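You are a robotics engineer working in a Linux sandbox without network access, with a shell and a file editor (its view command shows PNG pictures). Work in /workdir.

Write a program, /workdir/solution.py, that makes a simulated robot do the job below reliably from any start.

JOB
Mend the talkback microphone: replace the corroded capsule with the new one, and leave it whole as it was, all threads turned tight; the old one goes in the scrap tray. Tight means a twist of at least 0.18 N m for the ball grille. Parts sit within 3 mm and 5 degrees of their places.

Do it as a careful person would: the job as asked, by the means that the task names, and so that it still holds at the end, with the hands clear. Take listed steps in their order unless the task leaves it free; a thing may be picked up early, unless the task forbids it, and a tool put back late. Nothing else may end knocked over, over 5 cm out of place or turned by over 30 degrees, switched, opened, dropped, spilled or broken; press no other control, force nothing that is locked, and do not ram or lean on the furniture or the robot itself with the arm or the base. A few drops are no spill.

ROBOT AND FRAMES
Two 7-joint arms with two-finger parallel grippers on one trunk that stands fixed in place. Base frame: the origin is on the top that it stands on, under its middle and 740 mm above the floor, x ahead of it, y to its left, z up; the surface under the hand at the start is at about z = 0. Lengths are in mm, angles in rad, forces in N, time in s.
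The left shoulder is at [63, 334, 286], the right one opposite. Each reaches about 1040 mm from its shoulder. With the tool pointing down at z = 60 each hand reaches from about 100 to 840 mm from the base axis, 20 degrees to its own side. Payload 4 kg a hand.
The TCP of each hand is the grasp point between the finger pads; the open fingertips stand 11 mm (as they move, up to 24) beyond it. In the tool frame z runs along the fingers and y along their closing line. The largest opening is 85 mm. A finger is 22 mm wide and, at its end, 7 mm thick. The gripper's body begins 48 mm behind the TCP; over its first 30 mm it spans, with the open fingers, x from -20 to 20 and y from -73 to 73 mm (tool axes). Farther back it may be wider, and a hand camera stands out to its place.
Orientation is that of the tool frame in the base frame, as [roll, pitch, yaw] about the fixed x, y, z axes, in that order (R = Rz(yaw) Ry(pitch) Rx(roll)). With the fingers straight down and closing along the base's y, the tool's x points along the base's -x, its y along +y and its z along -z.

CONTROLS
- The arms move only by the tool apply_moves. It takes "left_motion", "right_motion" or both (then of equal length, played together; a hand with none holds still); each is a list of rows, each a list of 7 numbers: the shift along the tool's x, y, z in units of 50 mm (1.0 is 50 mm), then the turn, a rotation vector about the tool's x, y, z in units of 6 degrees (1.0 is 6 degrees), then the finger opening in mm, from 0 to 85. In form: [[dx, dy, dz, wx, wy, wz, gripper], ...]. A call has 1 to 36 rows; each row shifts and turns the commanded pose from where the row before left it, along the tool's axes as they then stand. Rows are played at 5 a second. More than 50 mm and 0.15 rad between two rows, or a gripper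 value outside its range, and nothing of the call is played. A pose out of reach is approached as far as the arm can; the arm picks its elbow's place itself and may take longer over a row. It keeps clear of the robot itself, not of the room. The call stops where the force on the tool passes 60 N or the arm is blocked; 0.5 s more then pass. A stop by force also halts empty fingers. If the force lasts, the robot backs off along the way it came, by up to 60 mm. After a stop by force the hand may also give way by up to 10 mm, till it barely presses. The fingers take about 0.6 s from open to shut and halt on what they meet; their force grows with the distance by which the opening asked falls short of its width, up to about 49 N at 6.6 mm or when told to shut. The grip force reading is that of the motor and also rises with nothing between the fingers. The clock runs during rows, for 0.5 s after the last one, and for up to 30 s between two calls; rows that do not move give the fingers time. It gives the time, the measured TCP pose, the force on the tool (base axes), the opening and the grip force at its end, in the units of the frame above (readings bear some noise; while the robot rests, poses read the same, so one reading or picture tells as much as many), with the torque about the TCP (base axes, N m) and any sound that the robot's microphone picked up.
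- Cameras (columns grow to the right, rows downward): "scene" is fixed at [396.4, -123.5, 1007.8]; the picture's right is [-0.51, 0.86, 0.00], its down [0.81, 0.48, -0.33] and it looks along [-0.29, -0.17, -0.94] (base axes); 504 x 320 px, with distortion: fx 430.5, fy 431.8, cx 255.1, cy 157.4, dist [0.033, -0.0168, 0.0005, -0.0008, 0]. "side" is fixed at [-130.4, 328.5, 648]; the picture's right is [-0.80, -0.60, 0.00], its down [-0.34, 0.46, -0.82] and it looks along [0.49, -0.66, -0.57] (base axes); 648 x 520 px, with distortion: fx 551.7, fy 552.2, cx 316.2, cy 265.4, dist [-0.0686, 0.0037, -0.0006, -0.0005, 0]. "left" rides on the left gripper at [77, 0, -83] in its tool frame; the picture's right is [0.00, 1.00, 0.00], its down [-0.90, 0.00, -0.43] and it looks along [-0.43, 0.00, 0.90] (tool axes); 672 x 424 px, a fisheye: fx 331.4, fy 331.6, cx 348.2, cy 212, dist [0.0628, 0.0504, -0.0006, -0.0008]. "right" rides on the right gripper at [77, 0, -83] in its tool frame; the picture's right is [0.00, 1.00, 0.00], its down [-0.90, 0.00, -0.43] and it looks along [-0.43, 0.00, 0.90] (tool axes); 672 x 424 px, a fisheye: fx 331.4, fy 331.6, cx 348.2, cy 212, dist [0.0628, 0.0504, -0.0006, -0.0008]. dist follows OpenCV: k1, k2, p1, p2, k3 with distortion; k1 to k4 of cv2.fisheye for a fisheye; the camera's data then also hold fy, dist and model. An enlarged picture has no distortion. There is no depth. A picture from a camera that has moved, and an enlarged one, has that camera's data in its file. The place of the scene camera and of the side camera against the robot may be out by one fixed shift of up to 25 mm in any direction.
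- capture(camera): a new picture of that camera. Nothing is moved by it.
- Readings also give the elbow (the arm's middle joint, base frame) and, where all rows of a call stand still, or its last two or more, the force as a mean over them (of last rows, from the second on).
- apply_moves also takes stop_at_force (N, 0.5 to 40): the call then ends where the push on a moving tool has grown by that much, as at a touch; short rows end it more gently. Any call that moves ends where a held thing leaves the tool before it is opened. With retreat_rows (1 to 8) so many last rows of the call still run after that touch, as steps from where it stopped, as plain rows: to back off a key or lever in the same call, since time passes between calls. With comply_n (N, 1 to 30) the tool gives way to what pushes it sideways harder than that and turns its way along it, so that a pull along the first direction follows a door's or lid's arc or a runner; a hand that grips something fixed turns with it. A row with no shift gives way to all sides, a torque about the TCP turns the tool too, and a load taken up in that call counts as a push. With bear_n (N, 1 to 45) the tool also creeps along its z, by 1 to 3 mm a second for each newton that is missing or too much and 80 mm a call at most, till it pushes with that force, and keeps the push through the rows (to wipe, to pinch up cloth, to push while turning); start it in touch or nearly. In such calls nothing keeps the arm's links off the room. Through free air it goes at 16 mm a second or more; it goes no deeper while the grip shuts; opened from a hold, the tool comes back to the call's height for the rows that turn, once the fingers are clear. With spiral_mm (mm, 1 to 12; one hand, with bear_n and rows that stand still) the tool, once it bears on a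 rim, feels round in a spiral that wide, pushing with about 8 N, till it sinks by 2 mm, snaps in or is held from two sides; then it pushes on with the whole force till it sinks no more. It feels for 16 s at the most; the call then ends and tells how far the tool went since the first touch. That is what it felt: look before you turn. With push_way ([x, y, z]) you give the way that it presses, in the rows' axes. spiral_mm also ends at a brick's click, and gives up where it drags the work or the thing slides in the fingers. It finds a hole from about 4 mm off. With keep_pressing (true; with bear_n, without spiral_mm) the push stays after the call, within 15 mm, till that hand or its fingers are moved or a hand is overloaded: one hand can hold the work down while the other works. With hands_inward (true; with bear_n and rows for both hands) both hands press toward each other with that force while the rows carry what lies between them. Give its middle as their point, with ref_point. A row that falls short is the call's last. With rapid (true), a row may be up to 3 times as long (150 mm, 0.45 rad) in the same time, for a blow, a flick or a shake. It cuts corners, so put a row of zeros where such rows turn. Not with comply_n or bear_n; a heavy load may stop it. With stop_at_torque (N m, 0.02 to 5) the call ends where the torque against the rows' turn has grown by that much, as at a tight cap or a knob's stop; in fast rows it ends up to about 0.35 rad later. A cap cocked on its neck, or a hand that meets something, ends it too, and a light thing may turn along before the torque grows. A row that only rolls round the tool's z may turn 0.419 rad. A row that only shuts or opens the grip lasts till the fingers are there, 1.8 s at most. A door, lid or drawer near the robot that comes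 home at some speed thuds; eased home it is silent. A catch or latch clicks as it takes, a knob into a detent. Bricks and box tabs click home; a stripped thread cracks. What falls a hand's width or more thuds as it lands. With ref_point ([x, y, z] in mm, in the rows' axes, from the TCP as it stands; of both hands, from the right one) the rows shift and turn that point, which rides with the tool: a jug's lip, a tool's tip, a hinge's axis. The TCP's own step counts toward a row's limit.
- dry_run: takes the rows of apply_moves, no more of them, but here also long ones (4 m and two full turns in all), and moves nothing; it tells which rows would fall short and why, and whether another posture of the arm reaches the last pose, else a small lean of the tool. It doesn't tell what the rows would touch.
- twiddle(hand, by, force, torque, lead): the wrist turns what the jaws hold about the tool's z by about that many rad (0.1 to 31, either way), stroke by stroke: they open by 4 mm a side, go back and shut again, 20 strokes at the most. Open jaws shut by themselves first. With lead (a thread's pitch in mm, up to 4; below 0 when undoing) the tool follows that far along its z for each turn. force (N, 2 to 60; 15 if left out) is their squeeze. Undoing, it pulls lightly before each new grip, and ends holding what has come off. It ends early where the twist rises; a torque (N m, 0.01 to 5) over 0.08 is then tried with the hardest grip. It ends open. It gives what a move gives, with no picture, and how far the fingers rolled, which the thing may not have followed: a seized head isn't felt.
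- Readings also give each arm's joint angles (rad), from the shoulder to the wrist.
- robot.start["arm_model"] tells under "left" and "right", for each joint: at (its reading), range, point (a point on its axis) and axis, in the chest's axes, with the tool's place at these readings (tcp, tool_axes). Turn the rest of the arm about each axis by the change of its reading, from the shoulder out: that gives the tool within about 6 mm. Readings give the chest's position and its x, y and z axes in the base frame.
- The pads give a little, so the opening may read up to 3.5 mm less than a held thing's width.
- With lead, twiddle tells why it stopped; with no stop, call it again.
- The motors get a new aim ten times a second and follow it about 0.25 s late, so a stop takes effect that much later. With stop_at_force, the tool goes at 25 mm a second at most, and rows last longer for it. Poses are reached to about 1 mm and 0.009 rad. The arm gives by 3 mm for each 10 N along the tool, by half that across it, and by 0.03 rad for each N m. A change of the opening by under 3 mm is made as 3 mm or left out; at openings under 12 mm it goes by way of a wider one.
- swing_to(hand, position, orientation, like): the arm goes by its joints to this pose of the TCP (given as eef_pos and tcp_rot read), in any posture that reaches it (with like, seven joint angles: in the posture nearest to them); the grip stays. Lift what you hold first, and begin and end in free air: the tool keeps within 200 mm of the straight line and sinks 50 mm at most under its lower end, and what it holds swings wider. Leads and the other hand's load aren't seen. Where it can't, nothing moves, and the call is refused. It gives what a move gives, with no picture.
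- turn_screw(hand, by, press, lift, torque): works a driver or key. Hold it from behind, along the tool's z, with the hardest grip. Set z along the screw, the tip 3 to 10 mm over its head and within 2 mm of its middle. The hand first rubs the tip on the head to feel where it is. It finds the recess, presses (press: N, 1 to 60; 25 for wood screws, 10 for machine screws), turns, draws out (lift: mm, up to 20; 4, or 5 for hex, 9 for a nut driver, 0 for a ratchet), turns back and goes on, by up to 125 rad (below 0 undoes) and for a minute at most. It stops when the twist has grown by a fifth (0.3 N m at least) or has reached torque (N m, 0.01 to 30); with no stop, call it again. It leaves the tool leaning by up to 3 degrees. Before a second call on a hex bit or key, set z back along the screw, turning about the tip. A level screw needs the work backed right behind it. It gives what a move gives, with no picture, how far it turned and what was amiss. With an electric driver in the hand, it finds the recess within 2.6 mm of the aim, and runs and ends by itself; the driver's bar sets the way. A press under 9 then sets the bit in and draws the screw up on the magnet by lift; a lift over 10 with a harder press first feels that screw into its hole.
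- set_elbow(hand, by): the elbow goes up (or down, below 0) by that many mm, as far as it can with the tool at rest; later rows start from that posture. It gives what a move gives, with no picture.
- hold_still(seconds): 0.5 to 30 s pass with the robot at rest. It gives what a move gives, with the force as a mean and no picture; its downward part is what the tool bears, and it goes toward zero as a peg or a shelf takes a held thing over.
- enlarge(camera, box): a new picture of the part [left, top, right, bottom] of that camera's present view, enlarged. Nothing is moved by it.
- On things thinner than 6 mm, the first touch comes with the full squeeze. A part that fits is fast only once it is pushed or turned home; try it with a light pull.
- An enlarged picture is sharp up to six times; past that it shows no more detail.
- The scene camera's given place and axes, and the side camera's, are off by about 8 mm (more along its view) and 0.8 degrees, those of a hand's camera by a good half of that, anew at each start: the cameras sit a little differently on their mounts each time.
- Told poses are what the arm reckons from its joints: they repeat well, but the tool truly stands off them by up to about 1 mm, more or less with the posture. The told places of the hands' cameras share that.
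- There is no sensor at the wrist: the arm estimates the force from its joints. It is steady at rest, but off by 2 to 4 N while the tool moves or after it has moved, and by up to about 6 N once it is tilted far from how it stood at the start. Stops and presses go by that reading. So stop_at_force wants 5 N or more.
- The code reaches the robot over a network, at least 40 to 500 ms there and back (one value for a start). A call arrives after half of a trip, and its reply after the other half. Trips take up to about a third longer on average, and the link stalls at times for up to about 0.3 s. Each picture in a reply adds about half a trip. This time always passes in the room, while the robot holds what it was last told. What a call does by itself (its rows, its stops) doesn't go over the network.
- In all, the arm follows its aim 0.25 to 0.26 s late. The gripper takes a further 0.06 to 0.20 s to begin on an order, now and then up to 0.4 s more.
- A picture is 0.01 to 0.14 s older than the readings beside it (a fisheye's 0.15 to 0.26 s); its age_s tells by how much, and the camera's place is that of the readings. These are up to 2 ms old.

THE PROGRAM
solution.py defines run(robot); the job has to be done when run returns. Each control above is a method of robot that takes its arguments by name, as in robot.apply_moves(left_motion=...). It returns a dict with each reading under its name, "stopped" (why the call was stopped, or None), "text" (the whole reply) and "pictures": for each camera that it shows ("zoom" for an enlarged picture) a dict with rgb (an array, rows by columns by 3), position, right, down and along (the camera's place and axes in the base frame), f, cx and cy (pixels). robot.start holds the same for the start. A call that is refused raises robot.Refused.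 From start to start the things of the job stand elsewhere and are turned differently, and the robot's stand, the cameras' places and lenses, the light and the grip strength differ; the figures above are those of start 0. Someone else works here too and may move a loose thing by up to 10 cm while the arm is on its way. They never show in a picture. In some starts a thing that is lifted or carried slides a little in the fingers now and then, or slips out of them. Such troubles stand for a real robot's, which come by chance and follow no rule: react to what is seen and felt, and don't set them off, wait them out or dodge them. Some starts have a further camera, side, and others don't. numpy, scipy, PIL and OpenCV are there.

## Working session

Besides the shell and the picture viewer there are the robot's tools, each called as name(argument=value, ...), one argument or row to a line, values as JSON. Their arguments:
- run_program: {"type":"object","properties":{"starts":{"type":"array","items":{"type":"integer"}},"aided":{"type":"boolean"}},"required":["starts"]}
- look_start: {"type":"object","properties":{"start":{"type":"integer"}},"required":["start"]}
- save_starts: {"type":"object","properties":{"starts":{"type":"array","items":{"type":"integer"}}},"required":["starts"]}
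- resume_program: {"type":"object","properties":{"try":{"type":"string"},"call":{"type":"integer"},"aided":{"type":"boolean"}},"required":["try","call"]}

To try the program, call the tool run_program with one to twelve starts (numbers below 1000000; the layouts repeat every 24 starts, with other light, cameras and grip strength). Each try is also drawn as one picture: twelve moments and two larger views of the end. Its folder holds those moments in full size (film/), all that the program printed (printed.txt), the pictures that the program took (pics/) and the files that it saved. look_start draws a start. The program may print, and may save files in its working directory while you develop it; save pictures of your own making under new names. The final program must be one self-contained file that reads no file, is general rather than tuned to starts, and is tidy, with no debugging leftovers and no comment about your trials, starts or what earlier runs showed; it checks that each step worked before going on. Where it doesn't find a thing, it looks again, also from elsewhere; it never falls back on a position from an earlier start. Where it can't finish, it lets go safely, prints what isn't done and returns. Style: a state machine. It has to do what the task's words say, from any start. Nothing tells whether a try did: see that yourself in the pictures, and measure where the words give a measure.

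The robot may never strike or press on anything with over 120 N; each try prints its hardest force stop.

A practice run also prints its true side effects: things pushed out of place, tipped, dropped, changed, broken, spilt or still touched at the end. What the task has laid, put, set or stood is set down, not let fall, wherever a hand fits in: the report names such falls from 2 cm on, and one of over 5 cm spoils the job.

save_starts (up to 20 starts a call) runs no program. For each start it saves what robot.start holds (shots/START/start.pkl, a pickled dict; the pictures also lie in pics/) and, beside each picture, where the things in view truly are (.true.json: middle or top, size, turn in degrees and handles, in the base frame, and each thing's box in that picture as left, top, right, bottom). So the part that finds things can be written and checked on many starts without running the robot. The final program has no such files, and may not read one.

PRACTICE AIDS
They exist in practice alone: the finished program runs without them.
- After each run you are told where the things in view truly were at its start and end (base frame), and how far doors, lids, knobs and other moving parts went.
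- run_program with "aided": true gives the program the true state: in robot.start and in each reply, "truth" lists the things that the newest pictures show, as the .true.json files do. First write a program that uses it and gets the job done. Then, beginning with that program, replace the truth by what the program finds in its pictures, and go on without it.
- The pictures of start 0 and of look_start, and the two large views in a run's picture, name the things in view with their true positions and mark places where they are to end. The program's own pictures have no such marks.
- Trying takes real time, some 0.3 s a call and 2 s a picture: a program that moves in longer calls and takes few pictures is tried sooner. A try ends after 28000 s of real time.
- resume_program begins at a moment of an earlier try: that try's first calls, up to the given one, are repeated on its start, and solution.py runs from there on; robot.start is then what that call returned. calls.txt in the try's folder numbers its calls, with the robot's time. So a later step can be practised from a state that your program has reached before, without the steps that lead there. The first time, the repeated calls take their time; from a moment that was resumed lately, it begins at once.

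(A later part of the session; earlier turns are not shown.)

View /workdir/runs/036_start147/film.png

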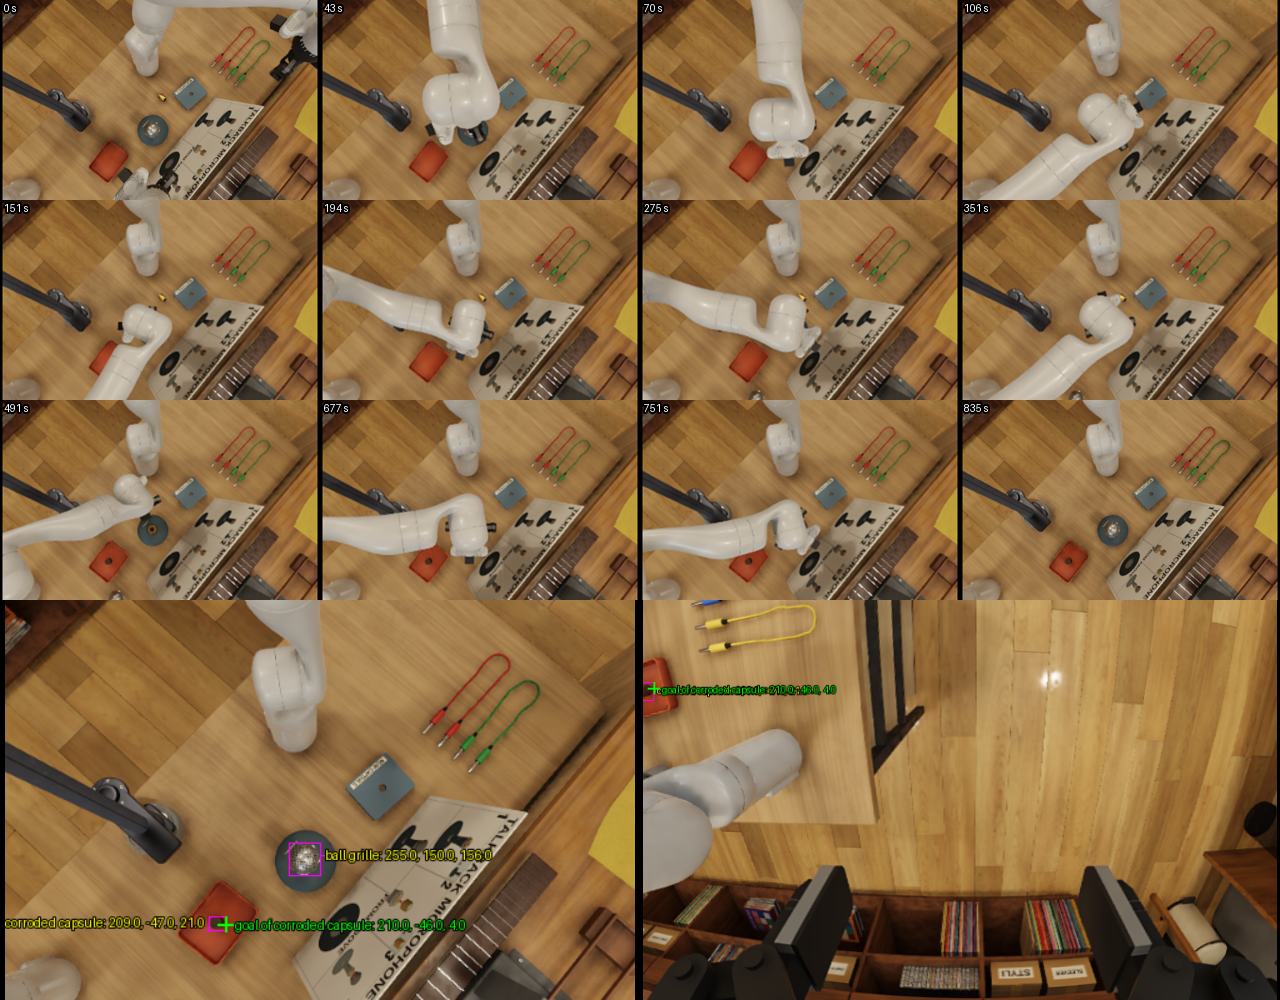

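View /workdir/runs/036_start144/film.png

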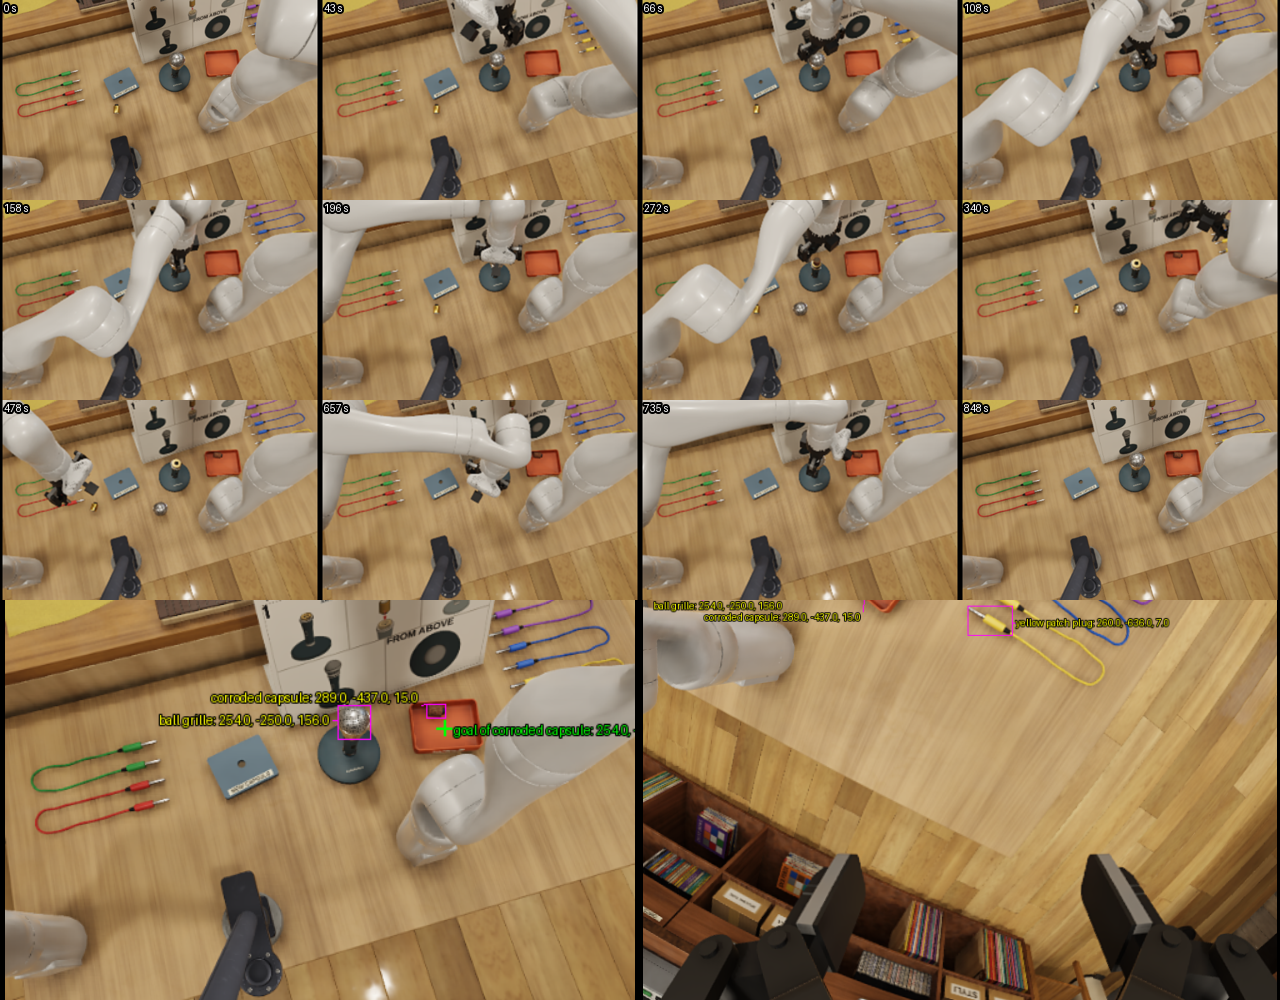

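run_program(
  starts=[124,125,126,127,128,129,130,131,132,133,134,135],
)

```text
start 124: the program ran to its end; ended at 964 s after 559 calls; force stops 0; side effects: none; picture: runs/037_start124/film.png
truly, at the start (base frame, mm): new capsule middle [335.0, 365.0, 12.0], turned 137.0 degrees; ball grille middle [255.0, 250.0, 156.0], turned -90.0 degrees; scrap top [234.0, 56.0, 4.0], turned -76.0 degrees; microphone leaflet middle [428.0, 215.0, 143.0], turned -92.0 degrees; scrap tray middle [234.0, 56.0, 13.0], turned -76.0 degrees; maple block middle [660.0, -40.0, 135.0], turned 90.0 degrees; blue patch plug middle [380.0, -136.0, 7.0], turned 2.0 degrees; blue patch plug middle [340.0, -136.0, 7.0], turned 2.0 degrees; purple patch plug middle [420.0, -136.0, 7.0], turned 2.0 degrees; yellow patch plug middle [300.0, -136.0, 7.0], turned 2.0 degrees; purple patch plug middle [460.0, -136.0, 7.0], turned 2.0 degrees; yellow patch plug middle [260.0, -136.0, 7.0], turned 2.0 degrees; middle fret middle [565.0, 300.0, 146.0], slid to 0.0 (shut 0.0, open 2.0); talkback microphone middle [255.0, 250.0, 68.0], turned -90.0 degrees; guitar neck middle [565.0, 300.0, 133.0], turned 90.0 degrees; capsule board middle [255.0, 460.0, 7.0], turned -90.0 degrees
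truly, at the end (base frame, mm): new capsule middle [255.0, 250.0, 146.0], turned 109.0 degrees; ball grille middle [255.0, 250.0, 156.0], turned 9.0 degrees; corroded capsule middle [234.0, 54.0, 21.0], turned -95.0 degrees; scrap top [234.0, 56.0, 4.0], turned -76.0 degrees; red patch plug middle [260.0, 635.0, 7.0], turned -178.0 degrees
truly, parts that move: middle fret slides from 0 (shut) to 2 (open) mm: 0 at the start, 0 to 0 on the way, 0 at the end; fret press lever turns from 0 (shut) to 100 (open) degrees: -0 at the start, -0 to -0 on the way, -0 at the end; fret press ram slides from 0 (shut) to 25 (open) mm: 0 at the start, 0 to 0 on the way, 0 at the end
The microphone is mended.

start 125: the program ran to its end; ended at 751 s after 479 calls; force stops 0; side effects: none; picture: runs/037_start125/film.png
truly, at the start (base frame, mm): new capsule middle [320.0, 524.0, 12.0], turned -112.0 degrees; ball grille middle [255.0, 250.0, 156.0], turned -90.0 degrees; scrap top [233.0, 59.0, 4.0], turned -84.0 degrees; maple block middle [660.0, -40.0, 135.0], turned 90.0 degrees; green patch plug middle [380.0, 635.0, 7.0], turned -178.0 degrees; green patch plug middle [340.0, 635.0, 7.0], turned -178.0 degrees; red patch plug middle [300.0, 635.0, 7.0], turned -178.0 degrees; middle fret middle [565.0, 300.0, 146.0], slid to 0.0 (shut 0.0, open 2.0); red patch plug middle [260.0, 635.0, 7.0], turned -178.0 degrees; microphone leaflet middle [419.0, 222.0, 143.0], turned -93.0 degrees; guitar neck middle [565.0, 300.0, 133.0], turned 90.0 degrees; capsule board middle [236.0, 447.0, 7.0], turned -90.0 degrees; green patch lead middle [361.0, 759.0, 3.0]; fret press lever middle [700.0, 340.0, 470.0], turned to -0.0 degrees (shut 0.0, open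 100.0); purple patch plug middle [460.0, -136.0, 7.0], turned 2.0 degrees; purple patch plug middle [420.0, -136.0, 7.0], turned 2.0 degrees
truly, at the end (base frame, mm): new capsule middle [255.0, 250.0, 146.0], turned 75.0 degrees; ball grille middle [255.0, 250.0, 156.0], turned 2.0 degrees; corroded capsule middle [233.0, 58.0, 21.0], turned -95.0 degrees; scrap top [233.0, 59.0, 4.0], turned -84.0 degrees; red patch plug middle [260.0, 635.0, 7.0], turned -178.0 degrees
truly, parts that move: middle fret slides from 0 (shut) to 2 (open) mm: 0 at the start, 0 to 0 on the way, 0 at the end; fret press lever turns from 0 (shut) to 100 (open) degrees: -0 at the start, -0 to -0 on the way, -0 at the end; fret press ram slides from 0 (shut) to 25 (open) mm: 0 at the start, 0 to 0 on the way, 0 at the end
The microphone is mended.

start 126: the program ran to its end; ended at 788 s after 482 calls; force stops 0; side effects: none; picture: runs/037_start126/film.png
truly, at the start (base frame, mm): new capsule middle [226.0, 326.0, 12.0], turned 29.0 degrees; ball grille middle [205.0, 200.0, 156.0], turned -90.0 degrees; scrap top [163.0, 1.0, 4.0], turned -113.0 degrees; fret press lever middle [650.0, 290.0, 470.0], turned to -0.0 degrees (shut 0.0, open 100.0); microphone leaflet middle [366.0, 220.0, 143.0], turned -87.0 degrees; middle fret middle [515.0, 250.0, 146.0], slid to 0.0 (shut 0.0, open 2.0); guitar neck middle [515.0, 250.0, 133.0], turned 90.0 degrees; maple block middle [610.0, -90.0, 135.0], turned 90.0 degrees; fret press ram middle [681.0, 250.0, 271.0], slid to 0.0 (shut 0.0, open 25.0); scrap tray middle [163.0, 1.0, 13.0], turned -113.0 degrees; purple patch plug middle [370.0, -186.0, 7.0], turned 2.0 degrees; talkback microphone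 middle [205.0, 200.0, 68.0], turned -90.0 degrees; purple patch plug middle [410.0, -186.0, 7.0], turned 2.0 degrees; blue patch plug middle [330.0, -186.0, 7.0], turned 2.0 degrees; blue patch plug middle [290.0, -186.0, 7.0], turned 2.0 degrees; yellow patch plug middle [250.0, -186.0, 7.0], turned 2.0 degrees
truly, at the end (base frame, mm): new capsule middle [205.0, 200.0, 146.0], turned -65.0 degrees; ball grille middle [205.0, 200.0, 156.0], turned -34.0 degrees; corroded capsule middle [164.0, 1.0, 21.0], turned -108.0 degrees; scrap top [163.0, 1.0, 4.0], turned -113.0 degrees; red patch plug middle [210.0, 585.0, 7.0], turned -178.0 degrees; red patch lead middle [231.0, 709.0, 3.0]; red patch plug middle [250.0, 585.0, 7.0], turned -178.0 degrees
truly, parts that move: fret press lever turns from 0 (shut) to 100 (open) degrees: -0 at the start, -0 to -0 on the way, -0 at the end; middle fret slides from 0 (shut) to 2 (open) mm: 0 at the start, 0 to 0 on the way, 0 at the end; fret press ram slides from 0 (shut) to 25 (open) mm: 0 at the start, 0 to 0 on the way, 0 at the end
The microphone is mended.

start 127: the program ran to its end; ended at 940 s after 608 calls; force stops 0; side effects: none; picture: runs/037_start127/film.png
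truly, at the start (base frame, mm): new capsule middle [277.0, 466.0, 12.0], turned -179.0 degrees; ball grille middle [205.0, 200.0, 156.0], turned -90.0 degrees; scrap top [204.0, 3.0, 4.0], turned -63.0 degrees; microphone leaflet middle [383.0, 226.0, 143.0], turned -90.0 degrees; middle fret middle [515.0, 250.0, 146.0], slid to 0.0 (shut 0.0, open 2.0); guitar neck middle [515.0, 250.0, 133.0], turned 90.0 degrees; maple block middle [610.0, -90.0, 135.0], turned 90.0 degrees; green patch plug middle [330.0, 585.0, 7.0], turned -178.0 degrees; fret press ram middle [681.0, 250.0, 271.0], slid to 0.0 (shut 0.0, open 25.0); green patch plug middle [290.0, 585.0, 7.0], turned -178.0 degrees; scrap tray middle [204.0, 3.0, 13.0], turned -63.0 degrees; fret press lever middle [650.0, 290.0, 470.0], turned to -0.0 degrees (shut 0.0, open 100.0); talkback microphone middle [205.0, 200.0, 68.0], turned -90.0 degrees; red patch plug middle [250.0, 585.0, 7.0], turned -178.0 degrees; polishing cloth middle [649.0, 647.0, 121.0], its own corners [[734.0, 763.0, 121.0], [538.0, 734.0, 121.0], [566.0, 538.0, 121.0], [761.0, 566.0, 121.0]], 100% lying open; red patch plug middle [210.0, 585.0, 7.0], turned -178.0 degrees
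truly, at the end (base frame, mm): new capsule middle [205.0, 200.0, 146.0], turned 120.0 degrees; ball grille middle [205.0, 200.0, 156.0], turned 75.0 degrees; corroded capsule middle [204.0, 2.0, 21.0], turned -77.0 degrees; scrap top [204.0, 3.0, 4.0], turned -63.0 degrees; red patch plug middle [210.0, 585.0, 7.0], turned -178.0 degrees; red patch lead middle [231.0, 709.0, 3.0]; red patch plug middle [250.0, 585.0, 7.0], turned -178.0 degrees
truly, parts that move: middle fret slides from 0 (shut) to 2 (open) mm: 0 at the start, 0 to 0 on the way, 0 at the end; fret press ram slides from 0 (shut) to 25 (open) mm: 0 at the start, 0 to 0 on the way, 0 at the end; fret press lever turns from 0 (shut) to 100 (open) degrees: -0 at the start, -0 to -0 on the way, -0 at the end
FETCH_NEW: the new capsule is no longer in its place
The microphone is mended.

start 128: the program ran to its end; ended at 753 s after 483 calls; force stops 0; side effects: none; picture: runs/037_start128/film.png
truly, at the start (base frame, mm): new capsule middle [315.0, 551.0, 12.0], turned 3.0 degrees; ball grille middle [255.0, 250.0, 156.0], turned -90.0 degrees; scrap top [222.0, 56.0, 4.0], turned -75.0 degrees; middle fret middle [565.0, 300.0, 146.0], slid to 0.0 (shut 0.0, open 2.0); guitar neck middle [565.0, 300.0, 133.0], turned 90.0 degrees; microphone leaflet middle [427.0, 256.0, 143.0], turned -91.0 degrees; fret press lever middle [700.0, 340.0, 470.0], turned to -0.0 degrees (shut 0.0, open 100.0); maple block middle [660.0, -40.0, 135.0], turned 90.0 degrees; scrap tray middle [222.0, 56.0, 13.0], turned -75.0 degrees; green patch plug middle [380.0, 635.0, 7.0], turned -178.0 degrees; fret press ram middle [731.0, 300.0, 271.0], slid to 0.0 (shut 0.0, open 25.0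); capsule board middle [231.0, 446.0, 7.0], turned -100.0 degrees; green patch plug middle [340.0, 635.0, 7.0], turned -178.0 degrees; blue patch plug middle [380.0, -136.0, 7.0], turned 2.0 degrees; blue patch plug middle [340.0, -136.0, 7.0], turned 2.0 degrees; purple patch plug middle [420.0, -136.0, 7.0], turned 2.0 degrees
truly, at the end (base frame, mm): new capsule middle [255.0, 250.0, 146.0], turned 95.0 degrees; ball grille middle [255.0, 250.0, 156.0], turned 21.0 degrees; corroded capsule middle [219.0, 55.0, 21.0], turned -95.0 degrees; scrap top [222.0, 56.0, 4.0], turned -75.0 degrees; red patch plug middle [260.0, 635.0, 7.0], turned -178.0 degrees
truly, parts that move: middle fret slides from 0 (shut) to 2 (open) mm: 0 at the start, 0 to 0 on the way, 0 at the end; fret press lever turns from 0 (shut) to 100 (open) degrees: -0 at the start, -0 to -0 on the way, -0 at the end; fret press ram slides from 0 (shut) to 25 (open) mm: 0 at the start, 0 to 0 on the way, 0 at the end
The microphone is mended.

start 129: the program ran to its end; ended at 858 s after 463 calls; force stops 0; side effects: none; picture: runs/037_start129/film.png
truly, at the start (base frame, mm): new capsule middle [179.0, 463.0, 12.0], turned -165.0 degrees; ball grille middle [255.0, 250.0, 156.0], turned -90.0 degrees; scrap top [230.0, 54.0, 4.0], turned -85.0 degrees; maple block middle [660.0, -40.0, 135.0], turned 90.0 degrees; scrap tray middle [230.0, 54.0, 13.0], turned -85.0 degrees; blue patch plug middle [380.0, -136.0, 7.0], turned 2.0 degrees; blue patch plug middle [340.0, -136.0, 7.0], turned 2.0 degrees; purple patch plug middle [420.0, -136.0, 7.0], turned 2.0 degrees; yellow patch plug middle [300.0, -136.0, 7.0], turned 2.0 degrees; purple patch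 plug middle [460.0, -136.0, 7.0], turned 2.0 degrees; guitar neck middle [565.0, 300.0, 133.0], turned 90.0 degrees; yellow patch plug middle [260.0, -136.0, 7.0], turned 2.0 degrees; talkback microphone middle [255.0, 250.0, 68.0], turned -90.0 degrees; red patch plug middle [260.0, 635.0, 7.0], turned -178.0 degrees; microphone leaflet middle [426.0, 367.0, 143.0], turned -88.0 degrees; red patch lead middle [281.0, 759.0, 3.0]
truly, at the end (base frame, mm): new capsule middle [255.0, 250.0, 146.0], turned 75.0 degrees; ball grille middle [255.0, 250.0, 156.0], turned -41.0 degrees; corroded capsule middle [227.0, 55.0, 21.0], turned -94.0 degrees; scrap top [230.0, 54.0, 4.0], turned -85.0 degrees; red patch plug middle [260.0, 635.0, 7.0], turned -178.0 degrees
truly, parts that move: fret press ram slides from 0 (shut) to 25 (open) mm: 0 at the start, 0 to 0 on the way, 0 at the end; fret press lever turns from 0 (shut) to 100 (open) degrees: -0 at the start, -0 to -0 on the way, -0 at the end; middle fret slides from 0 (shut) to 2 (open) mm: 0 at the start, 0 to 0 on the way, 0 at the end
The microphone is mended.

start 130: the program ran to its end; ended at 827 s after 514 calls; force stops 0; side effects: none; picture: runs/037_start130/film.png
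truly, at the start (base frame, mm): new capsule middle [247.0, 312.0, 12.0], turned -174.0 degrees; ball grille middle [205.0, 200.0, 156.0], turned -90.0 degrees; scrap top [185.0, 1.0, 4.0], turned -92.0 degrees; microphone leaflet middle [369.0, 219.0, 143.0], turned -93.0 degrees; middle fret middle [515.0, 250.0, 146.0], slid to 0.0 (shut 0.0, open 2.0); maple block middle [610.0, -90.0, 135.0], turned 90.0 degrees; guitar neck middle [515.0, 250.0, 133.0], turned 90.0 degrees; scrap tray middle [185.0, 1.0, 13.0], turned -92.0 degrees; fret press ram middle [681.0, 250.0, 271.0], slid to 0.0 (shut 0.0, open 25.0); talkback microphone middle [205.0, 200.0, 68.0], turned -90.0 degrees; fret press lever middle [650.0, 290.0, 470.0], turned to -0.0 degrees (shut 0.0, open 100.0); purple patch plug middle [370.0, -186.0, 7.0], turned 2.0 degrees; purple patch plug middle [410.0, -186.0, 7.0], turned 2.0 degrees; blue patch plug middle [330.0, -186.0, 7.0], turned 2.0 degrees; blue patch plug middle [290.0, -186.0, 7.0], turned 2.0 degrees; yellow patch plug middle [250.0, -186.0, 7.0], turned 2.0 degrees
truly, at the end (base frame, mm): new capsule middle [208.0, 201.0, 146.0], turned -67.0 degrees; ball grille middle [208.0, 201.0, 156.0], turned 61.0 degrees; corroded capsule middle [185.0, 2.0, 21.0], turned -108.0 degrees; scrap top [185.0, 1.0, 4.0], turned -92.0 degrees; red patch plug middle [210.0, 585.0, 7.0], turned -178.0 degrees; red patch lead middle [231.0, 709.0, 3.0]; red patch plug middle [250.0, 585.0, 7.0], turned -178.0 degrees
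truly, parts that move: middle fret slides from 0 (shut) to 2 (open) mm: 0 at the start, 0 to 0 on the way, 0 at the end; fret press ram slides from 0 (shut) to 25 (open) mm: 0 at the start, 0 to 0 on the way, 0 at the end; fret press lever turns from 0 (shut) to 100 (open) degrees: -0 at the start, -0 to -0 on the way, -0 at the end
The microphone is mended.

start 131: the program ran to its end; ended at 1193 s after 806 calls; force stops 0; side effects: none; picture: runs/037_start131/film.png
truly, at the start (base frame, mm): new capsule middle [319.0, 366.0, 12.0], turned -114.0 degrees; ball grille middle [255.0, 250.0, 156.0], turned -90.0 degrees; scrap top [249.0, 44.0, 4.0], turned -71.0 degrees; microphone leaflet middle [431.0, 236.0, 143.0], turned -91.0 degrees; maple block middle [660.0, -40.0, 135.0], turned 90.0 degrees; scrap tray middle [249.0, 44.0, 13.0], turned -71.0 degrees; fret press lever middle [700.0, 340.0, 470.0], turned to -0.0 degrees (shut 0.0, open 100.0); blue patch plug middle [380.0, -136.0, 7.0], turned 2.0 degrees; blue patch plug middle [340.0, -136.0, 7.0], turned 2.0 degrees; purple patch plug middle [420.0, -136.0, 7.0], turned 2.0 degrees; guitar neck middle [565.0, 300.0, 133.0], turned 90.0 degrees; yellow patch plug middle [300.0, -136.0, 7.0], turned 2.0 degrees; capsule board middle [249.0, 460.0, 7.0], turned -90.0 degrees; purple patch plug middle [460.0, -136.0, 7.0], turned 2.0 degrees; yellow patch plug middle [260.0, -136.0, 7.0], turned 2.0 degrees; talkback microphone middle [255.0, 250.0, 68.0], turned -90.0 degrees
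truly, at the end (base frame, mm): new capsule middle [256.0, 250.0, 146.0], turned -156.0 degrees; ball grille middle [256.0, 250.0, 156.0], turned 18.0 degrees; corroded capsule middle [249.0, 43.0, 21.0], turned -95.0 degrees; scrap top [249.0, 44.0, 4.0], turned -71.0 degrees; red patch plug middle [260.0, 635.0, 7.0], turned -178.0 degrees
truly, parts that move: fret press lever turns from 0 (shut) to 100 (open) degrees: -0 at the start, -0 to -0 on the way, -0 at the end; fret press ram slides from 0 (shut) to 25 (open) mm: 0 at the start, 0 to 0 on the way, 0 at the end
FETCH_NEW: the new capsule is no longer in its place
INSERT: the part met something above its seat
The microphone is mended.

start 132: the program ran to its end; ended at 720 s after 479 calls; force stops 0; side effects: none; picture: runs/037_start132/film.png
truly, at the start (base frame, mm): new capsule middle [204.0, 553.0, 12.0], turned -152.0 degrees; ball grille middle [255.0, 250.0, 156.0], turned -90.0 degrees; scrap top [200.0, 58.0, 4.0], turned -70.0 degrees; red patch plug middle [260.0, 635.0, 7.0], turned -178.0 degrees; red patch plug middle [300.0, 635.0, 7.0], turned -178.0 degrees; maple block middle [660.0, -40.0, 135.0], turned 90.0 degrees; microphone leaflet middle [415.0, 251.0, 143.0], turned -88.0 degrees; red patch lead middle [281.0, 759.0, 3.0]; green patch plug middle [340.0, 635.0, 7.0], turned -178.0 degrees; blue patch plug middle [380.0, -136.0, 7.0], turned 2.0 degrees; blue patch plug middle [340.0, -136.0, 7.0], turned 2.0 degrees; purple patch plug middle [420.0, -136.0, 7.0], turned 2.0 degrees; green patch plug middle [380.0, 635.0, 7.0], turned -178.0 degrees; yellow patch plug middle [300.0, -136.0, 7.0], turned 2.0 degrees; purple patch plug middle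 [460.0, -136.0, 7.0], turned 2.0 degrees; green patch lead middle [361.0, 759.0, 3.0]
truly, at the end (base frame, mm): new capsule middle [258.0, 251.0, 146.0], turned 75.0 degrees; ball grille middle [258.0, 251.0, 156.0], turned -12.0 degrees; corroded capsule middle [199.0, 59.0, 21.0], turned -90.0 degrees; scrap top [200.0, 58.0, 4.0], turned -70.0 degrees; red patch plug middle [260.0, 635.0, 7.0], turned -178.0 degrees
truly, parts that move: middle fret slides from 0 (shut) to 2 (open) mm: 0 at the start, 0 to 0 on the way, 0 at the end; fret press lever turns from 0 (shut) to 100 (open) degrees: -0 at the start, -0 to -0 on the way, -0 at the end; fret press ram slides from 0 (shut) to 25 (open) mm: 0 at the start, 0 to 0 on the way, 0 at the end
The microphone is mended.

start 133: the program ran to its end; ended at 727 s after 486 calls; force stops 0; side effects: none; picture: runs/037_start133/film.png
truly, at the start (base frame, mm): new capsule middle [319.0, 559.0, 12.0], turned 3.0 degrees; ball grille middle [255.0, 250.0, 156.0], turned -90.0 degrees; scrap top [239.0, 53.0, 4.0], turned -76.0 degrees; green patch plug middle [380.0, 635.0, 7.0], turned -178.0 degrees; polishing cloth middle [699.0, 697.0, 121.0], its own corners [[784.0, 813.0, 121.0], [588.0, 784.0, 121.0], [616.0, 588.0, 121.0], [811.0, 616.0, 121.0]], 100% lying open; middle fret middle [565.0, 300.0, 146.0], slid to 0.0 (shut 0.0, open 2.0); microphone leaflet middle [426.0, 232.0, 143.0], turned -89.0 degrees; green patch plug middle [340.0, 635.0, 7.0], turned -178.0 degrees; guitar neck middle [565.0, 300.0, 133.0], turned 90.0 degrees; red patch plug middle [300.0, 635.0, 7.0], turned -178.0 degrees; maple block middle [660.0, -40.0, 135.0], turned 90.0 degrees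; red patch plug middle [260.0, 635.0, 7.0], turned -178.0 degrees; fret press ram middle [731.0, 300.0, 271.0], slid to 0.0 (shut 0.0, open 25.0); green patch lead middle [361.0, 759.0, 3.0]; scrap tray middle [239.0, 53.0, 13.0], turned -76.0 degrees; capsule board middle [241.0, 457.0, 7.0], turned -97.0 degrees
truly, at the end (base frame, mm): new capsule middle [255.0, 250.0, 146.0], turned 95.0 degrees; ball grille middle [255.0, 250.0, 156.0], turned 1.0 degrees; corroded capsule middle [239.0, 52.0, 21.0], turned -95.0 degrees; scrap top [239.0, 53.0, 4.0], turned -76.0 degrees; red patch plug middle [260.0, 635.0, 7.0], turned -178.0 degrees
truly, parts that move: middle fret slides from 0 (shut) to 2 (open) mm: 0 at the start, 0 to 0 on the way, 0 at the end; fret press ram slides from 0 (shut) to 25 (open) mm: 0 at the start, 0 to 0 on the way, 0 at the end; fret press lever turns from 0 (shut) to 100 (open) degrees: -0 at the start, -0 to -0 on the way, -0 at the end
The microphone is mended.

start 134: the program ran to its end; ended at 931 s after 498 calls; force stops 0; side effects: none; picture: runs/037_start134/film.png
truly, at the start (base frame, mm): new capsule middle [225.0, 545.0, 12.0], turned -124.0 degrees; ball grille middle [255.0, 250.0, 156.0], turned -90.0 degrees; scrap top [251.0, 56.0, 4.0], turned -111.0 degrees; microphone leaflet middle [413.0, 219.0, 143.0], turned -91.0 degrees; middle fret middle [565.0, 300.0, 146.0], slid to 0.0 (shut 0.0, open 2.0); guitar neck middle [565.0, 300.0, 133.0], turned 90.0 degrees; fret press lever middle [700.0, 340.0, 470.0], turned to -0.0 degrees (shut 0.0, open 100.0); capsule board middle [252.0, 444.0, 7.0], turned -80.0 degrees; green patch plug middle [380.0, 635.0, 7.0], turned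 -178.0 degrees; green patch plug middle [340.0, 635.0, 7.0], turned -178.0 degrees; red patch plug middle [300.0, 635.0, 7.0], turned -178.0 degrees; maple block middle [660.0, -40.0, 135.0], turned 90.0 degrees; red patch plug middle [260.0, 635.0, 7.0], turned -178.0 degrees; fret press ram middle [731.0, 300.0, 271.0], slid to 0.0 (shut 0.0, open 25.0); scrap tray middle [251.0, 56.0, 13.0], turned -111.0 degrees; talkback microphone middle [255.0, 250.0, 68.0], turned -90.0 degrees
truly, at the end (base frame, mm): new capsule middle [254.0, 251.0, 146.0], turned 72.0 degrees; ball grille middle [254.0, 251.0, 156.0], turned 1.0 degrees; corroded capsule middle [250.0, 57.0, 21.0], turned -124.0 degrees; scrap top [251.0, 56.0, 4.0], turned -111.0 degrees; red patch plug middle [260.0, 635.0, 7.0], turned -178.0 degrees
truly, parts that move: middle fret slides from 0 (shut) to 2 (open) mm: 0 at the start, 0 to 0 on the way, 0 at the end; fret press lever turns from 0 (shut) to 100 (open) degrees: -0 at the start, -0 to -0 on the way, -0 at the end; fret press ram slides from 0 (shut) to 25 (open) mm: 0 at the start, 0 to 0 on the way, 0 at the end
The microphone is mended.

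start 135: the program ran to its end; ended at 829 s after 527 calls; force stops 0; side effects: none; picture: runs/037_start135/film.png
truly, at the start (base frame, mm): new capsule middle [284.0, 556.0, 12.0], turned -61.0 degrees; ball grille middle [255.0, 250.0, 156.0], turned -90.0 degrees; scrap top [220.0, 54.0, 4.0], turned -112.0 degrees; maple block middle [660.0, -40.0, 135.0], turned 90.0 degrees; fret press lever middle [700.0, 340.0, 470.0], turned to -0.0 degrees (shut 0.0, open 100.0); microphone leaflet middle [419.0, 263.0, 143.0], turned -88.0 degrees; middle fret middle [565.0, 300.0, 146.0], slid to 0.0 (shut 0.0, open 2.0); guitar neck middle [565.0, 300.0, 133.0], turned 90.0 degrees; purple patch plug middle [460.0, -136.0, 7.0], turned 2.0 degrees; purple patch plug middle [420.0, -136.0, 7.0], turned 2.0 degrees; blue patch plug middle [380.0, -136.0, 7.0], turned 2.0 degrees; blue patch plug middle [340.0, -136.0, 7.0], turned 2.0 degrees; fret press ram middle [731.0, 300.0, 271.0], slid to 0.0 (shut 0.0, open 25.0); capsule board middle [244.0, 447.0, 7.0], turned -82.0 degrees; cork sanding block middle [810.0, -40.0, 135.0], turned 95.0 degrees; yellow patch plug middle [300.0, -136.0, 7.0], turned 2.0 degrees
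truly, at the end (base frame, mm): new capsule middle [255.0, 250.0, 146.0], turned 88.0 degrees; ball grille middle [255.0, 250.0, 156.0], turned -14.0 degrees; corroded capsule middle [218.0, 54.0, 21.0], turned -105.0 degrees; scrap top [220.0, 54.0, 4.0], turned -112.0 degrees; red patch plug middle [260.0, 635.0, 7.0], turned -178.0 degrees
truly, parts that move: fret press lever turns from 0 (shut) to 100 (open) degrees: -0 at the start, -0 to -0 on the way, -0 at the end; middle fret slides from 0 (shut) to 2 (open) mm: 0 at the start, 0 to 0 on the way, 0 at the end; fret press ram slides from 0 (shut) to 25 (open) mm: 0 at the start, 0 to 0 on the way, 0 at the end
FETCH_GRILLE: the ball grille is no longer in its place
The microphone is mended.
```

```bash
cd /workdir; ls runs/037_start124; tail -45 runs/037_start124/calls.txt | cut -c1-260; grep -n "def tighten" -A75 solution.py
```

```text
calls.txt
film
film.png
pics
printed.txt
solution.py
515 902.5 s apply_moves
516 903.4 s apply_moves
517 904.4 s apply_moves
518 905.4 s apply_moves
519 906.3 s apply_moves
520 907.3 s apply_moves
521 908.2 s apply_moves
522 909.2 s apply_moves
523 910.2 s apply_moves
524 911.2 s apply_moves
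525 912.1 s apply_moves
526 913.1 s apply_moves
527 914.1 s apply_moves
528 915.0 s apply_moves
529 916.0 s apply_moves
530 917.0 s apply_moves
531 917.9 s apply_moves
532 919.0 s apply_moves
533 919.9 s apply_moves
534 920.9 s apply_moves
535 921.9 s apply_moves
536 922.8 s apply_moves
537 924.8 s apply_moves
538 926.6 s apply_moves
539 930.9 s swing_to
540 934.3 s swing_to
541 936.2 s apply_moves
542 937.2 s apply_moves
543 938.4 s hold_still
544 938.7 s capture
545 940.1 s hold_still
546 940.4 s enlarge
547 941.9 s hold_still
548 942.1 s enlarge
549 945.6 s apply_moves
550 946.5 s apply_moves
551 947.8 s hold_still
552 948.1 s capture
553 949.5 s hold_still
554 949.8 s enlarge
555 951.2 s hold_still
556 951.5 s enlarge
557 956.7 s swing_to
558 959.1 s swing_to
559 963.6 s swing_to
1661:    def tighten(self):
1662-        """Screw the grille down, slowly near the end, until the twist stays high."""
1663-        arm, running = self.arm, []
1664-
1665-        def screw(angle):
1666-            self.to_turn -= angle
1667-            return arm.roll(arm.wrist + angle, THREAD_PITCH)
1668-
1669-        for _ in self.strokes(-STROKE / 2):
1670-            arm.lift(-4, 1)
1671-            while arm.wrist < STROKE / 2 - 0.4:
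1672-                twist = screw(1.0 if self.to_turn > 3 else 0.15)
1673-                if len(running) < 3 or twist < np.median(running) + 0.2:
1674-                    running.append(twist)
1675-                elif np.mean([screw(0.03) for _ in range(4)]) > np.median(running) + 0.3:
1676-                    arm.grip(OPEN)
1677-                    arm.withdraw()
1678-                    self.done.add(State.TIGHTEN)
1679-                    return State.INSPECT
1680-            arm.lift(4, 1)
1681-
1682-    def recover(self):
1683-        """Let go of what is not carried, draw back, and begin again from what can be seen."""
1684-        self.doubt = min(self.failures[self.failed] - 1, 3)
1685-        for arm in (self.arm, self.arm.other):
1686-            with suppress(Trouble):
1687-                arm.call("hold_still", seconds=3)
1688-            arm.hold = arm.hold if arm.holding() else None
1689-            if arm.hold is None and arm.opening == SHUT and arm.width > 5:
1690-                arm.grip(min(arm.width + 18, OPEN))
1691-            arm.withdraw()
1692-        if self.arm.hold is not None:
1693-            again = self.failed is not State.RECOVER and self.failures[self.failed] % 2
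1694-            carried = (State.SCRAP, State.INSERT, State.COVER)
1695-            return self.failed if again and self.failed in carried else State.PUT_ASIDE
1696-        return State.INSPECT if all(arm.calibrated for arm in self.arms) else State.SURVEY
1697-
1698-    def give_up(self):
1699-        """Set down whatever is held, straight below the hand, and tell what is not done."""
1700-        for arm in self.arms:
1701-            with suppress(Trouble):
1702-                if arm.holding():
1703-                    arm.touch_down(arm.pos[2])
1704-                    arm.release()
1705-                    arm.lift(100)
1706-        return self.finish()
1707-
1708-    def finish(self):
1709-        for arm in self.arms:
1710-            with suppress(Trouble):
1711-                if self.bench.leaflet is not None:
1712-                    self.park(arm)
1713-        missing = [text for state, text in self.GOALS.items() if state not in self.done]
1714-        print("Not done: " + "; ".join(missing) if missing else "The microphone is mended.")
1715-
1716-
1717-def run(robot):
1718-    Job(robot).run()
```

```bash
cd /workdir; cat runs/036_start144/printed.txt; awk '{print}' runs/036_start144/calls.txt | cut -c1-200 | sed -n 170,260p; grep -n "def scrap" -A50 solution.py
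```

```text
The microphone is mended.
170 282.0 s enlarge
171 285.1 s apply_moves
172 288.7 s apply_moves
173 289.5 s apply_moves
174 290.2 s apply_moves
175 291.6 s apply_moves
176 292.8 s apply_moves
177 294.8 s apply_moves
178 295.9 s apply_moves
179 297.1 s apply_moves
180 298.3 s apply_moves
181 299.5 s apply_moves
182 300.6 s apply_moves
183 302.6 s apply_moves
184 304.1 s apply_moves
185 304.9 s apply_moves
186 308.2 s swing_to
187 309.3 s hold_still
188 309.3 s capture
189 316.2 s apply_moves
190 320.9 s apply_moves
191 322.2 s apply_moves
192 324.8 s apply_moves
193 329.1 s swing_to
194 331.9 s swing_to
195 334.3 s swing_to
196 336.8 s swing_to
197 339.6 s swing_to
198 340.7 s hold_still
199 340.8 s capture
200 341.9 s hold_still
201 342.0 s enlarge
202 346.3 s swing_to
203 347.4 s hold_still
204 347.5 s capture
205 348.6 s hold_still
206 348.7 s enlarge
207 354.7 s swing_to
208 358.9 s swing_to
209 359.9 s hold_still
210 360.0 s capture
211 361.1 s hold_still
212 361.2 s enlarge
213 367.7 s swing_to
214 369.8 s apply_moves
215 372.9 s swing_to
216 375.4 s swing_to
217 377.2 s swing_to
218 380.4 s swing_to
219 382.1 s apply_moves
220 383.1 s apply_moves
221 384.1 s hold_still
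222 384.2 s capture
223 385.3 s hold_still
224 385.4 s enlarge
225 386.6 s hold_still
226 386.7 s enlarge
227 389.8 s apply_moves
228 390.5 s apply_moves
229 391.6 s hold_still
230 391.7 s capture
231 392.8 s hold_still
232 392.9 s enlarge
233 394.1 s hold_still
234 394.2 s enlarge
235 402.7 s swing_to
236 403.8 s hold_still
237 403.9 s capture
238 405.0 s hold_still
239 405.1 s enlarge
240 411.6 s swing_to
241 415.9 s swing_to
242 416.9 s hold_still
243 417.0 s capture
244 418.2 s hold_still
245 418.2 s enlarge
246 424.1 s apply_moves
247 425.9 s swing_to
248 427.0 s hold_still
249 427.1 s enlarge
250 428.0 s apply_moves
251 431.7 s apply_moves
252 432.8 s hold_still
253 432.9 s enlarge
254 434.4 s apply_moves
255 436.2 s apply_moves
256 440.3 s swing_to
257 443.9 s apply_moves
258 448.1 s apply_moves
259 449.4 s apply_moves
260 451.4 s apply_moves
1542:    def scrap(self):
1543-        """Set the corroded capsule down in the tray; FETCH_OLD then checks that it lies there."""
1544-        arm, bench = self.arm, self.bench
1545-        rot, lean = leaning(arm.hold.orientation(), (0, 12, 24))
1546-        aim = at_height(bench.tray, TRAY_FLOOR + bench.old.rest(rot[0] @ arm.hold.axis))
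1547-        pos = aim - rot @ arm.hold.middle
1548-        way = self.go(self.ways([arm], pos + 150 * UP, pos, rot, 6 * lean,
1549-                                hand=hand_balls(arm.hold.opening)))
1550-        bench.update([arm.look()])
1551-        if apart(aim, bench.tray) > 12:
1552-            return State.SCRAP
1553-        self.set_down(way)
1554-        return State.FETCH_OLD
1555-
1556-    def grasps_to_insert(self):
1557-        """The good grasps of the new capsule with which it can go straight into the socket."""
1558-        new, onward, ways = self.bench.new, {}, []
1559-        for way in self.grasps(new, (0, 10, 20, 30)):
1560-            hold = Hold.of(new, way.pos, way.rot)
1561-            tilt = round(math.degrees(math.acos(hold.axis[2])) / 10)
1562-            if hold.axis[0] > 0.1 or tilt > 9:
1563-                continue
1564-            if (way.arm, tilt) not in onward:
1565-                ends = self.onto_mic(way.arm, hold, FACE_Z - CAPSULE_H / 2, 45)
1566-                onward[way.arm, tilt] = np.array([[end.score, *end.posture] for end in ends])
1567-            ends = onward[way.arm, tilt].reshape(-1, 8)
1568-            way.score += 0.25 * np.abs(ends - [0, *way.posture]).sum(1).min(initial=math.inf)
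1569-            ways.append(way)
1570-        return ranked(way for way in ways if way.score < 11)
1571-
1572-    def fetch_new(self):
1573-        new = self.bench.new
1574-        self.locate(new)
1575-        ways = self.grasps_to_insert()
1576-        if ways:
1577-            self.pick_up(new, ways)
1578-            return State.INSERT
1579-        self.pick_up(new, self.any_grasps(new))
1580-        return State.PUT_ASIDE
1581-
1582-    def insert(self):
1583-        """Line the stub up with the socket, as one camera sees both, and lower it in."""
1584-        arm, hold, mic = self.arm, self.arm.hold, self.bench.mic
1585-        way = self.go(self.onto_mic(arm, hold, FACE_Z - CAPSULE_H / 2, 45))
1586-        arm.settle(way.start, way.rot)
1587-        x, _, z = face = hold.middle - CAPSULE_H / 2 * hold.axis
1588-        guesses = grid(around(x, 12, 0.5), around(0, 1, 0.5), around(z, 12, 0.5),
1589-                       [0], [math.atan2(hold.axis[2], hold.axis[0])])
1590-        view = arm.zoom(arm.pos + arm.rot @ face, 55)
1591-        face, score = fit([view], face_outline(arm.pos, arm.rot), guesses, 0.35,
1592-                          [5, 1, 5, 0.001, 0.001], 5)
```

```bash
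cd /workdir/runs/036_start144; ls pics | grep png | sed -n 1,200p | tr '\n' ' '
```

```text
000_left.png 000_right.png 000_scene.png 000_side.png 013_left.png 016_right.png 028_right.png 031_zoom.png 036_right.png 038_zoom.png 043_right.png 045_zoom.png 058_left.png 061_zoom.png 066_left.png 068_zoom.png 073_left.png 075_zoom.png 082_left.png 084_zoom.png 087_zoom.png 091_left.png 093_zoom.png 096_zoom.png 102_zoom.png 121_zoom.png 139_zoom.png 158_zoom.png 190_left.png 192_zoom.png 194_zoom.png 198_left.png 200_zoom.png 202_zoom.png 222_left.png 235_right.png 237_zoom.png 240_right.png 242_zoom.png 247_right.png 249_zoom.png 260_left.png 262_zoom.png 264_zoom.png 268_left.png 270_zoom.png 272_zoom.png 276_left.png 278_zoom.png 282_left.png 284_zoom.png 289_zoom.png 293_zoom.png 307_left.png 309_zoom.png 311_zoom.png 315_left.png 317_zoom.png 319_zoom.png 323_left.png 325_zoom.png 329_left.png 331_zoom.png 338_zoom.png 342_zoom.png 356_zoom.png 358_zoom.png 378_left.png 380_zoom.png 382_zoom.png 386_left.png 388_zoom.png 390_zoom.png 426_left.png 428_zoom.png 432_left.png 434_zoom.png 438_zoom.png 442_zoom.png 455_zoom.png 457_zoom.png 460_zoom.png 473_left.png 475_zoom.png 477_zoom.png 482_left.png 484_zoom.png 486_zoom.png 491_zoom.png 510_zoom.png 528_zoom.png 545_zoom.png 583_left.png 585_zoom.png 587_zoom.png 591_left.png 593_zoom.png 595_zoom.png 
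```

```bash
cd /workdir/runs/036_start144; python3 -c "
from PIL import Image
names=['202_zoom','222_left','235_right','237_zoom']
ims=[Image.open(f'pics/{n}.png').convert('RGB').resize((672,424)) for n in names]
W=Image.new('RGB',(1344,848))
for i,m in enumerate(ims): W.paste(m,((i%2)*672,(i//2)*424))
W.save('/workdir/dev/look144.png')
"; grep -n "def set_down" -A28 /workdir/solution.py; grep -n "def touch_down" -A22 /workdir/solution.py; grep -n "def release" -A16 /workdir/solution.py
```

```text
1286:    def set_down(self, way):
1287-        """Lower the held part until it rests, and only then let go."""
1288-        self.arm.creep(way.pos + 18 * UP)
1289-        require(self.arm.touch_down(30), "the part came to rest on nothing")
1290-        self.arm.release()
1291-        self.arm.withdraw()
1292-
1293-    def feel_in(self, aim, depth):
1294-        """Lower the held part into the seat whose rim is at the aim, trying along a spiral."""
1295-        arm = self.arm
1296-        arm.creep(aim + 8 * UP)
1297-        for step in range(50):
1298-            arm.settle(aim + 0.5 * math.sqrt(step) * heading(2.4 * step) + 4 * UP)
1299-            require(arm.touch_down(depth + 10), "the part met no seat")
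1300-            sunk = aim[2] - arm.pos[2]
1301-            if sunk > depth / 2:
1302-                return
1303-            require(sunk > -3, "the part met something above its seat")
1304-            arm.lift(sunk + 4)
1305-        raise Trouble("the part does not go into its seat")
1306-
1307-
1308-class Job(Workplace):
1309-    """The state machine. Each state has the method of its name, which gives the next state."""
1310-
1311-    GOALS = {State.SCRAP: "the corroded capsule is not in the scrap tray",
1312-             State.PRESS: "the new capsule is not seated",
1313-             State.TIGHTEN: "the ball grille is not screwed tight over the new capsule"}
1314-
1008:    def touch_down(self, reach):
1009-        """Sink slowly until something is felt; tell whether it was."""
1010-        return bool(self.play(self.line(-reach * UP, step=1.2), stop_at_force=6))
1011-
1012-    def nudge(self, up):
1013-        """Ask for a small step up or down; give the upward force on the hand after it."""
1014-        self.play(np.vstack([self.line(up * UP, step=1.0), np.zeros((2, 6))]))
1015-        return self.read("mean force")[2]
1016-
1017-    def grip(self, opening):
1018-        self.opening = opening
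1019-        self.play(np.zeros((2, 6)))
1020-        return self.width
1021-
1022-    def clasp(self, part):
1023-        """Shut the fingers, and check by their width that they have the part."""
1024-        require(abs(self.grip(SHUT) - part.width) < 3, f"the fingers missed the {part.name}")
1025-
1026-    def take(self, part):
1027-        self.hold, part.pose = Hold.of(part, self.pos, self.rot), None
1028-
1029-    def release(self):
1030-        hold, self.hold = self.hold, None
1029:    def release(self):
1030-        hold, self.hold = self.hold, None
1031-        hold.part.put(self.pos + self.rot @ hold.middle, self.rot @ hold.axis)
1032-        self.grip(hold.opening)
1033-
1034-    def withdraw(self):
1035-        """Go back to where the last straight approach began."""
1036-        way_out, self.way_out = self.way_out, None
1037-        if way_out is not None:
1038-            self.glide(way_out, step=15)
1039-
1040-    # Planned swings.
1041-
1042-    def hand(self, opening=None):
1043-        balls = hand_balls(self.width if opening is None else opening)
1044-        if self.hold is None:
1045-            return balls
```

View /workdir/dev/look144.png

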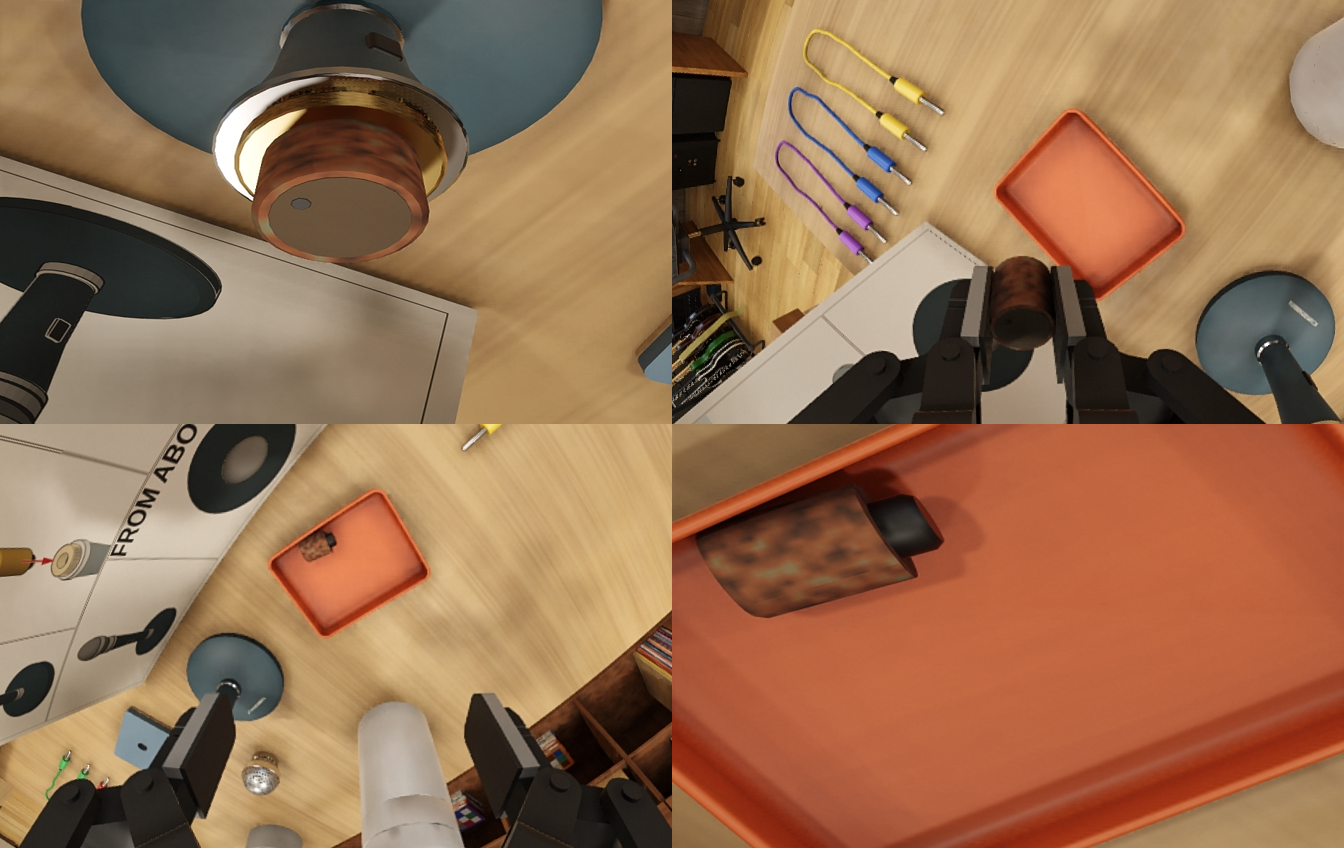

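```bash
cd /workdir; cmp solution.py runs/037_start135/solution.py && cmp solution.py runs/036_start136/solution.py && echo "tested file is the final file"; python3 -m py_compile solution.py && echo compiles; grep -nE "open\(|truth|pickle|imwrite|\.save\(" solution.py; for d in runs/036_* runs/037_*; do echo "$d: $(tr '\n' '|' < $d/printed.txt)"; done | grep -v ": The microphone is mended.|$"
```

```text
tested file is the final file
compiles
runs/036_start139: INSERT: the part does not go into its seat|FETCH_GRILLE: the ball grille is no longer in its place|The microphone is mended.|
runs/036_start142: COVER: the part does not go into its seat|The microphone is mended.|
runs/036_start147: FETCH_NEW: the right hand has lost its load|The microphone is mended.|
runs/036_start150: COVER: the ball grille sits askew in the fingers|The microphone is mended.|
runs/037_start127: FETCH_NEW: the new capsule is no longer in its place|The microphone is mended.|
runs/037_start131: FETCH_NEW: the new capsule is no longer in its place|INSERT: the part met something above its seat|The microphone is mended.|
runs/037_start135: FETCH_GRILLE: the ball grille is no longer in its place|The microphone is mended.|
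```

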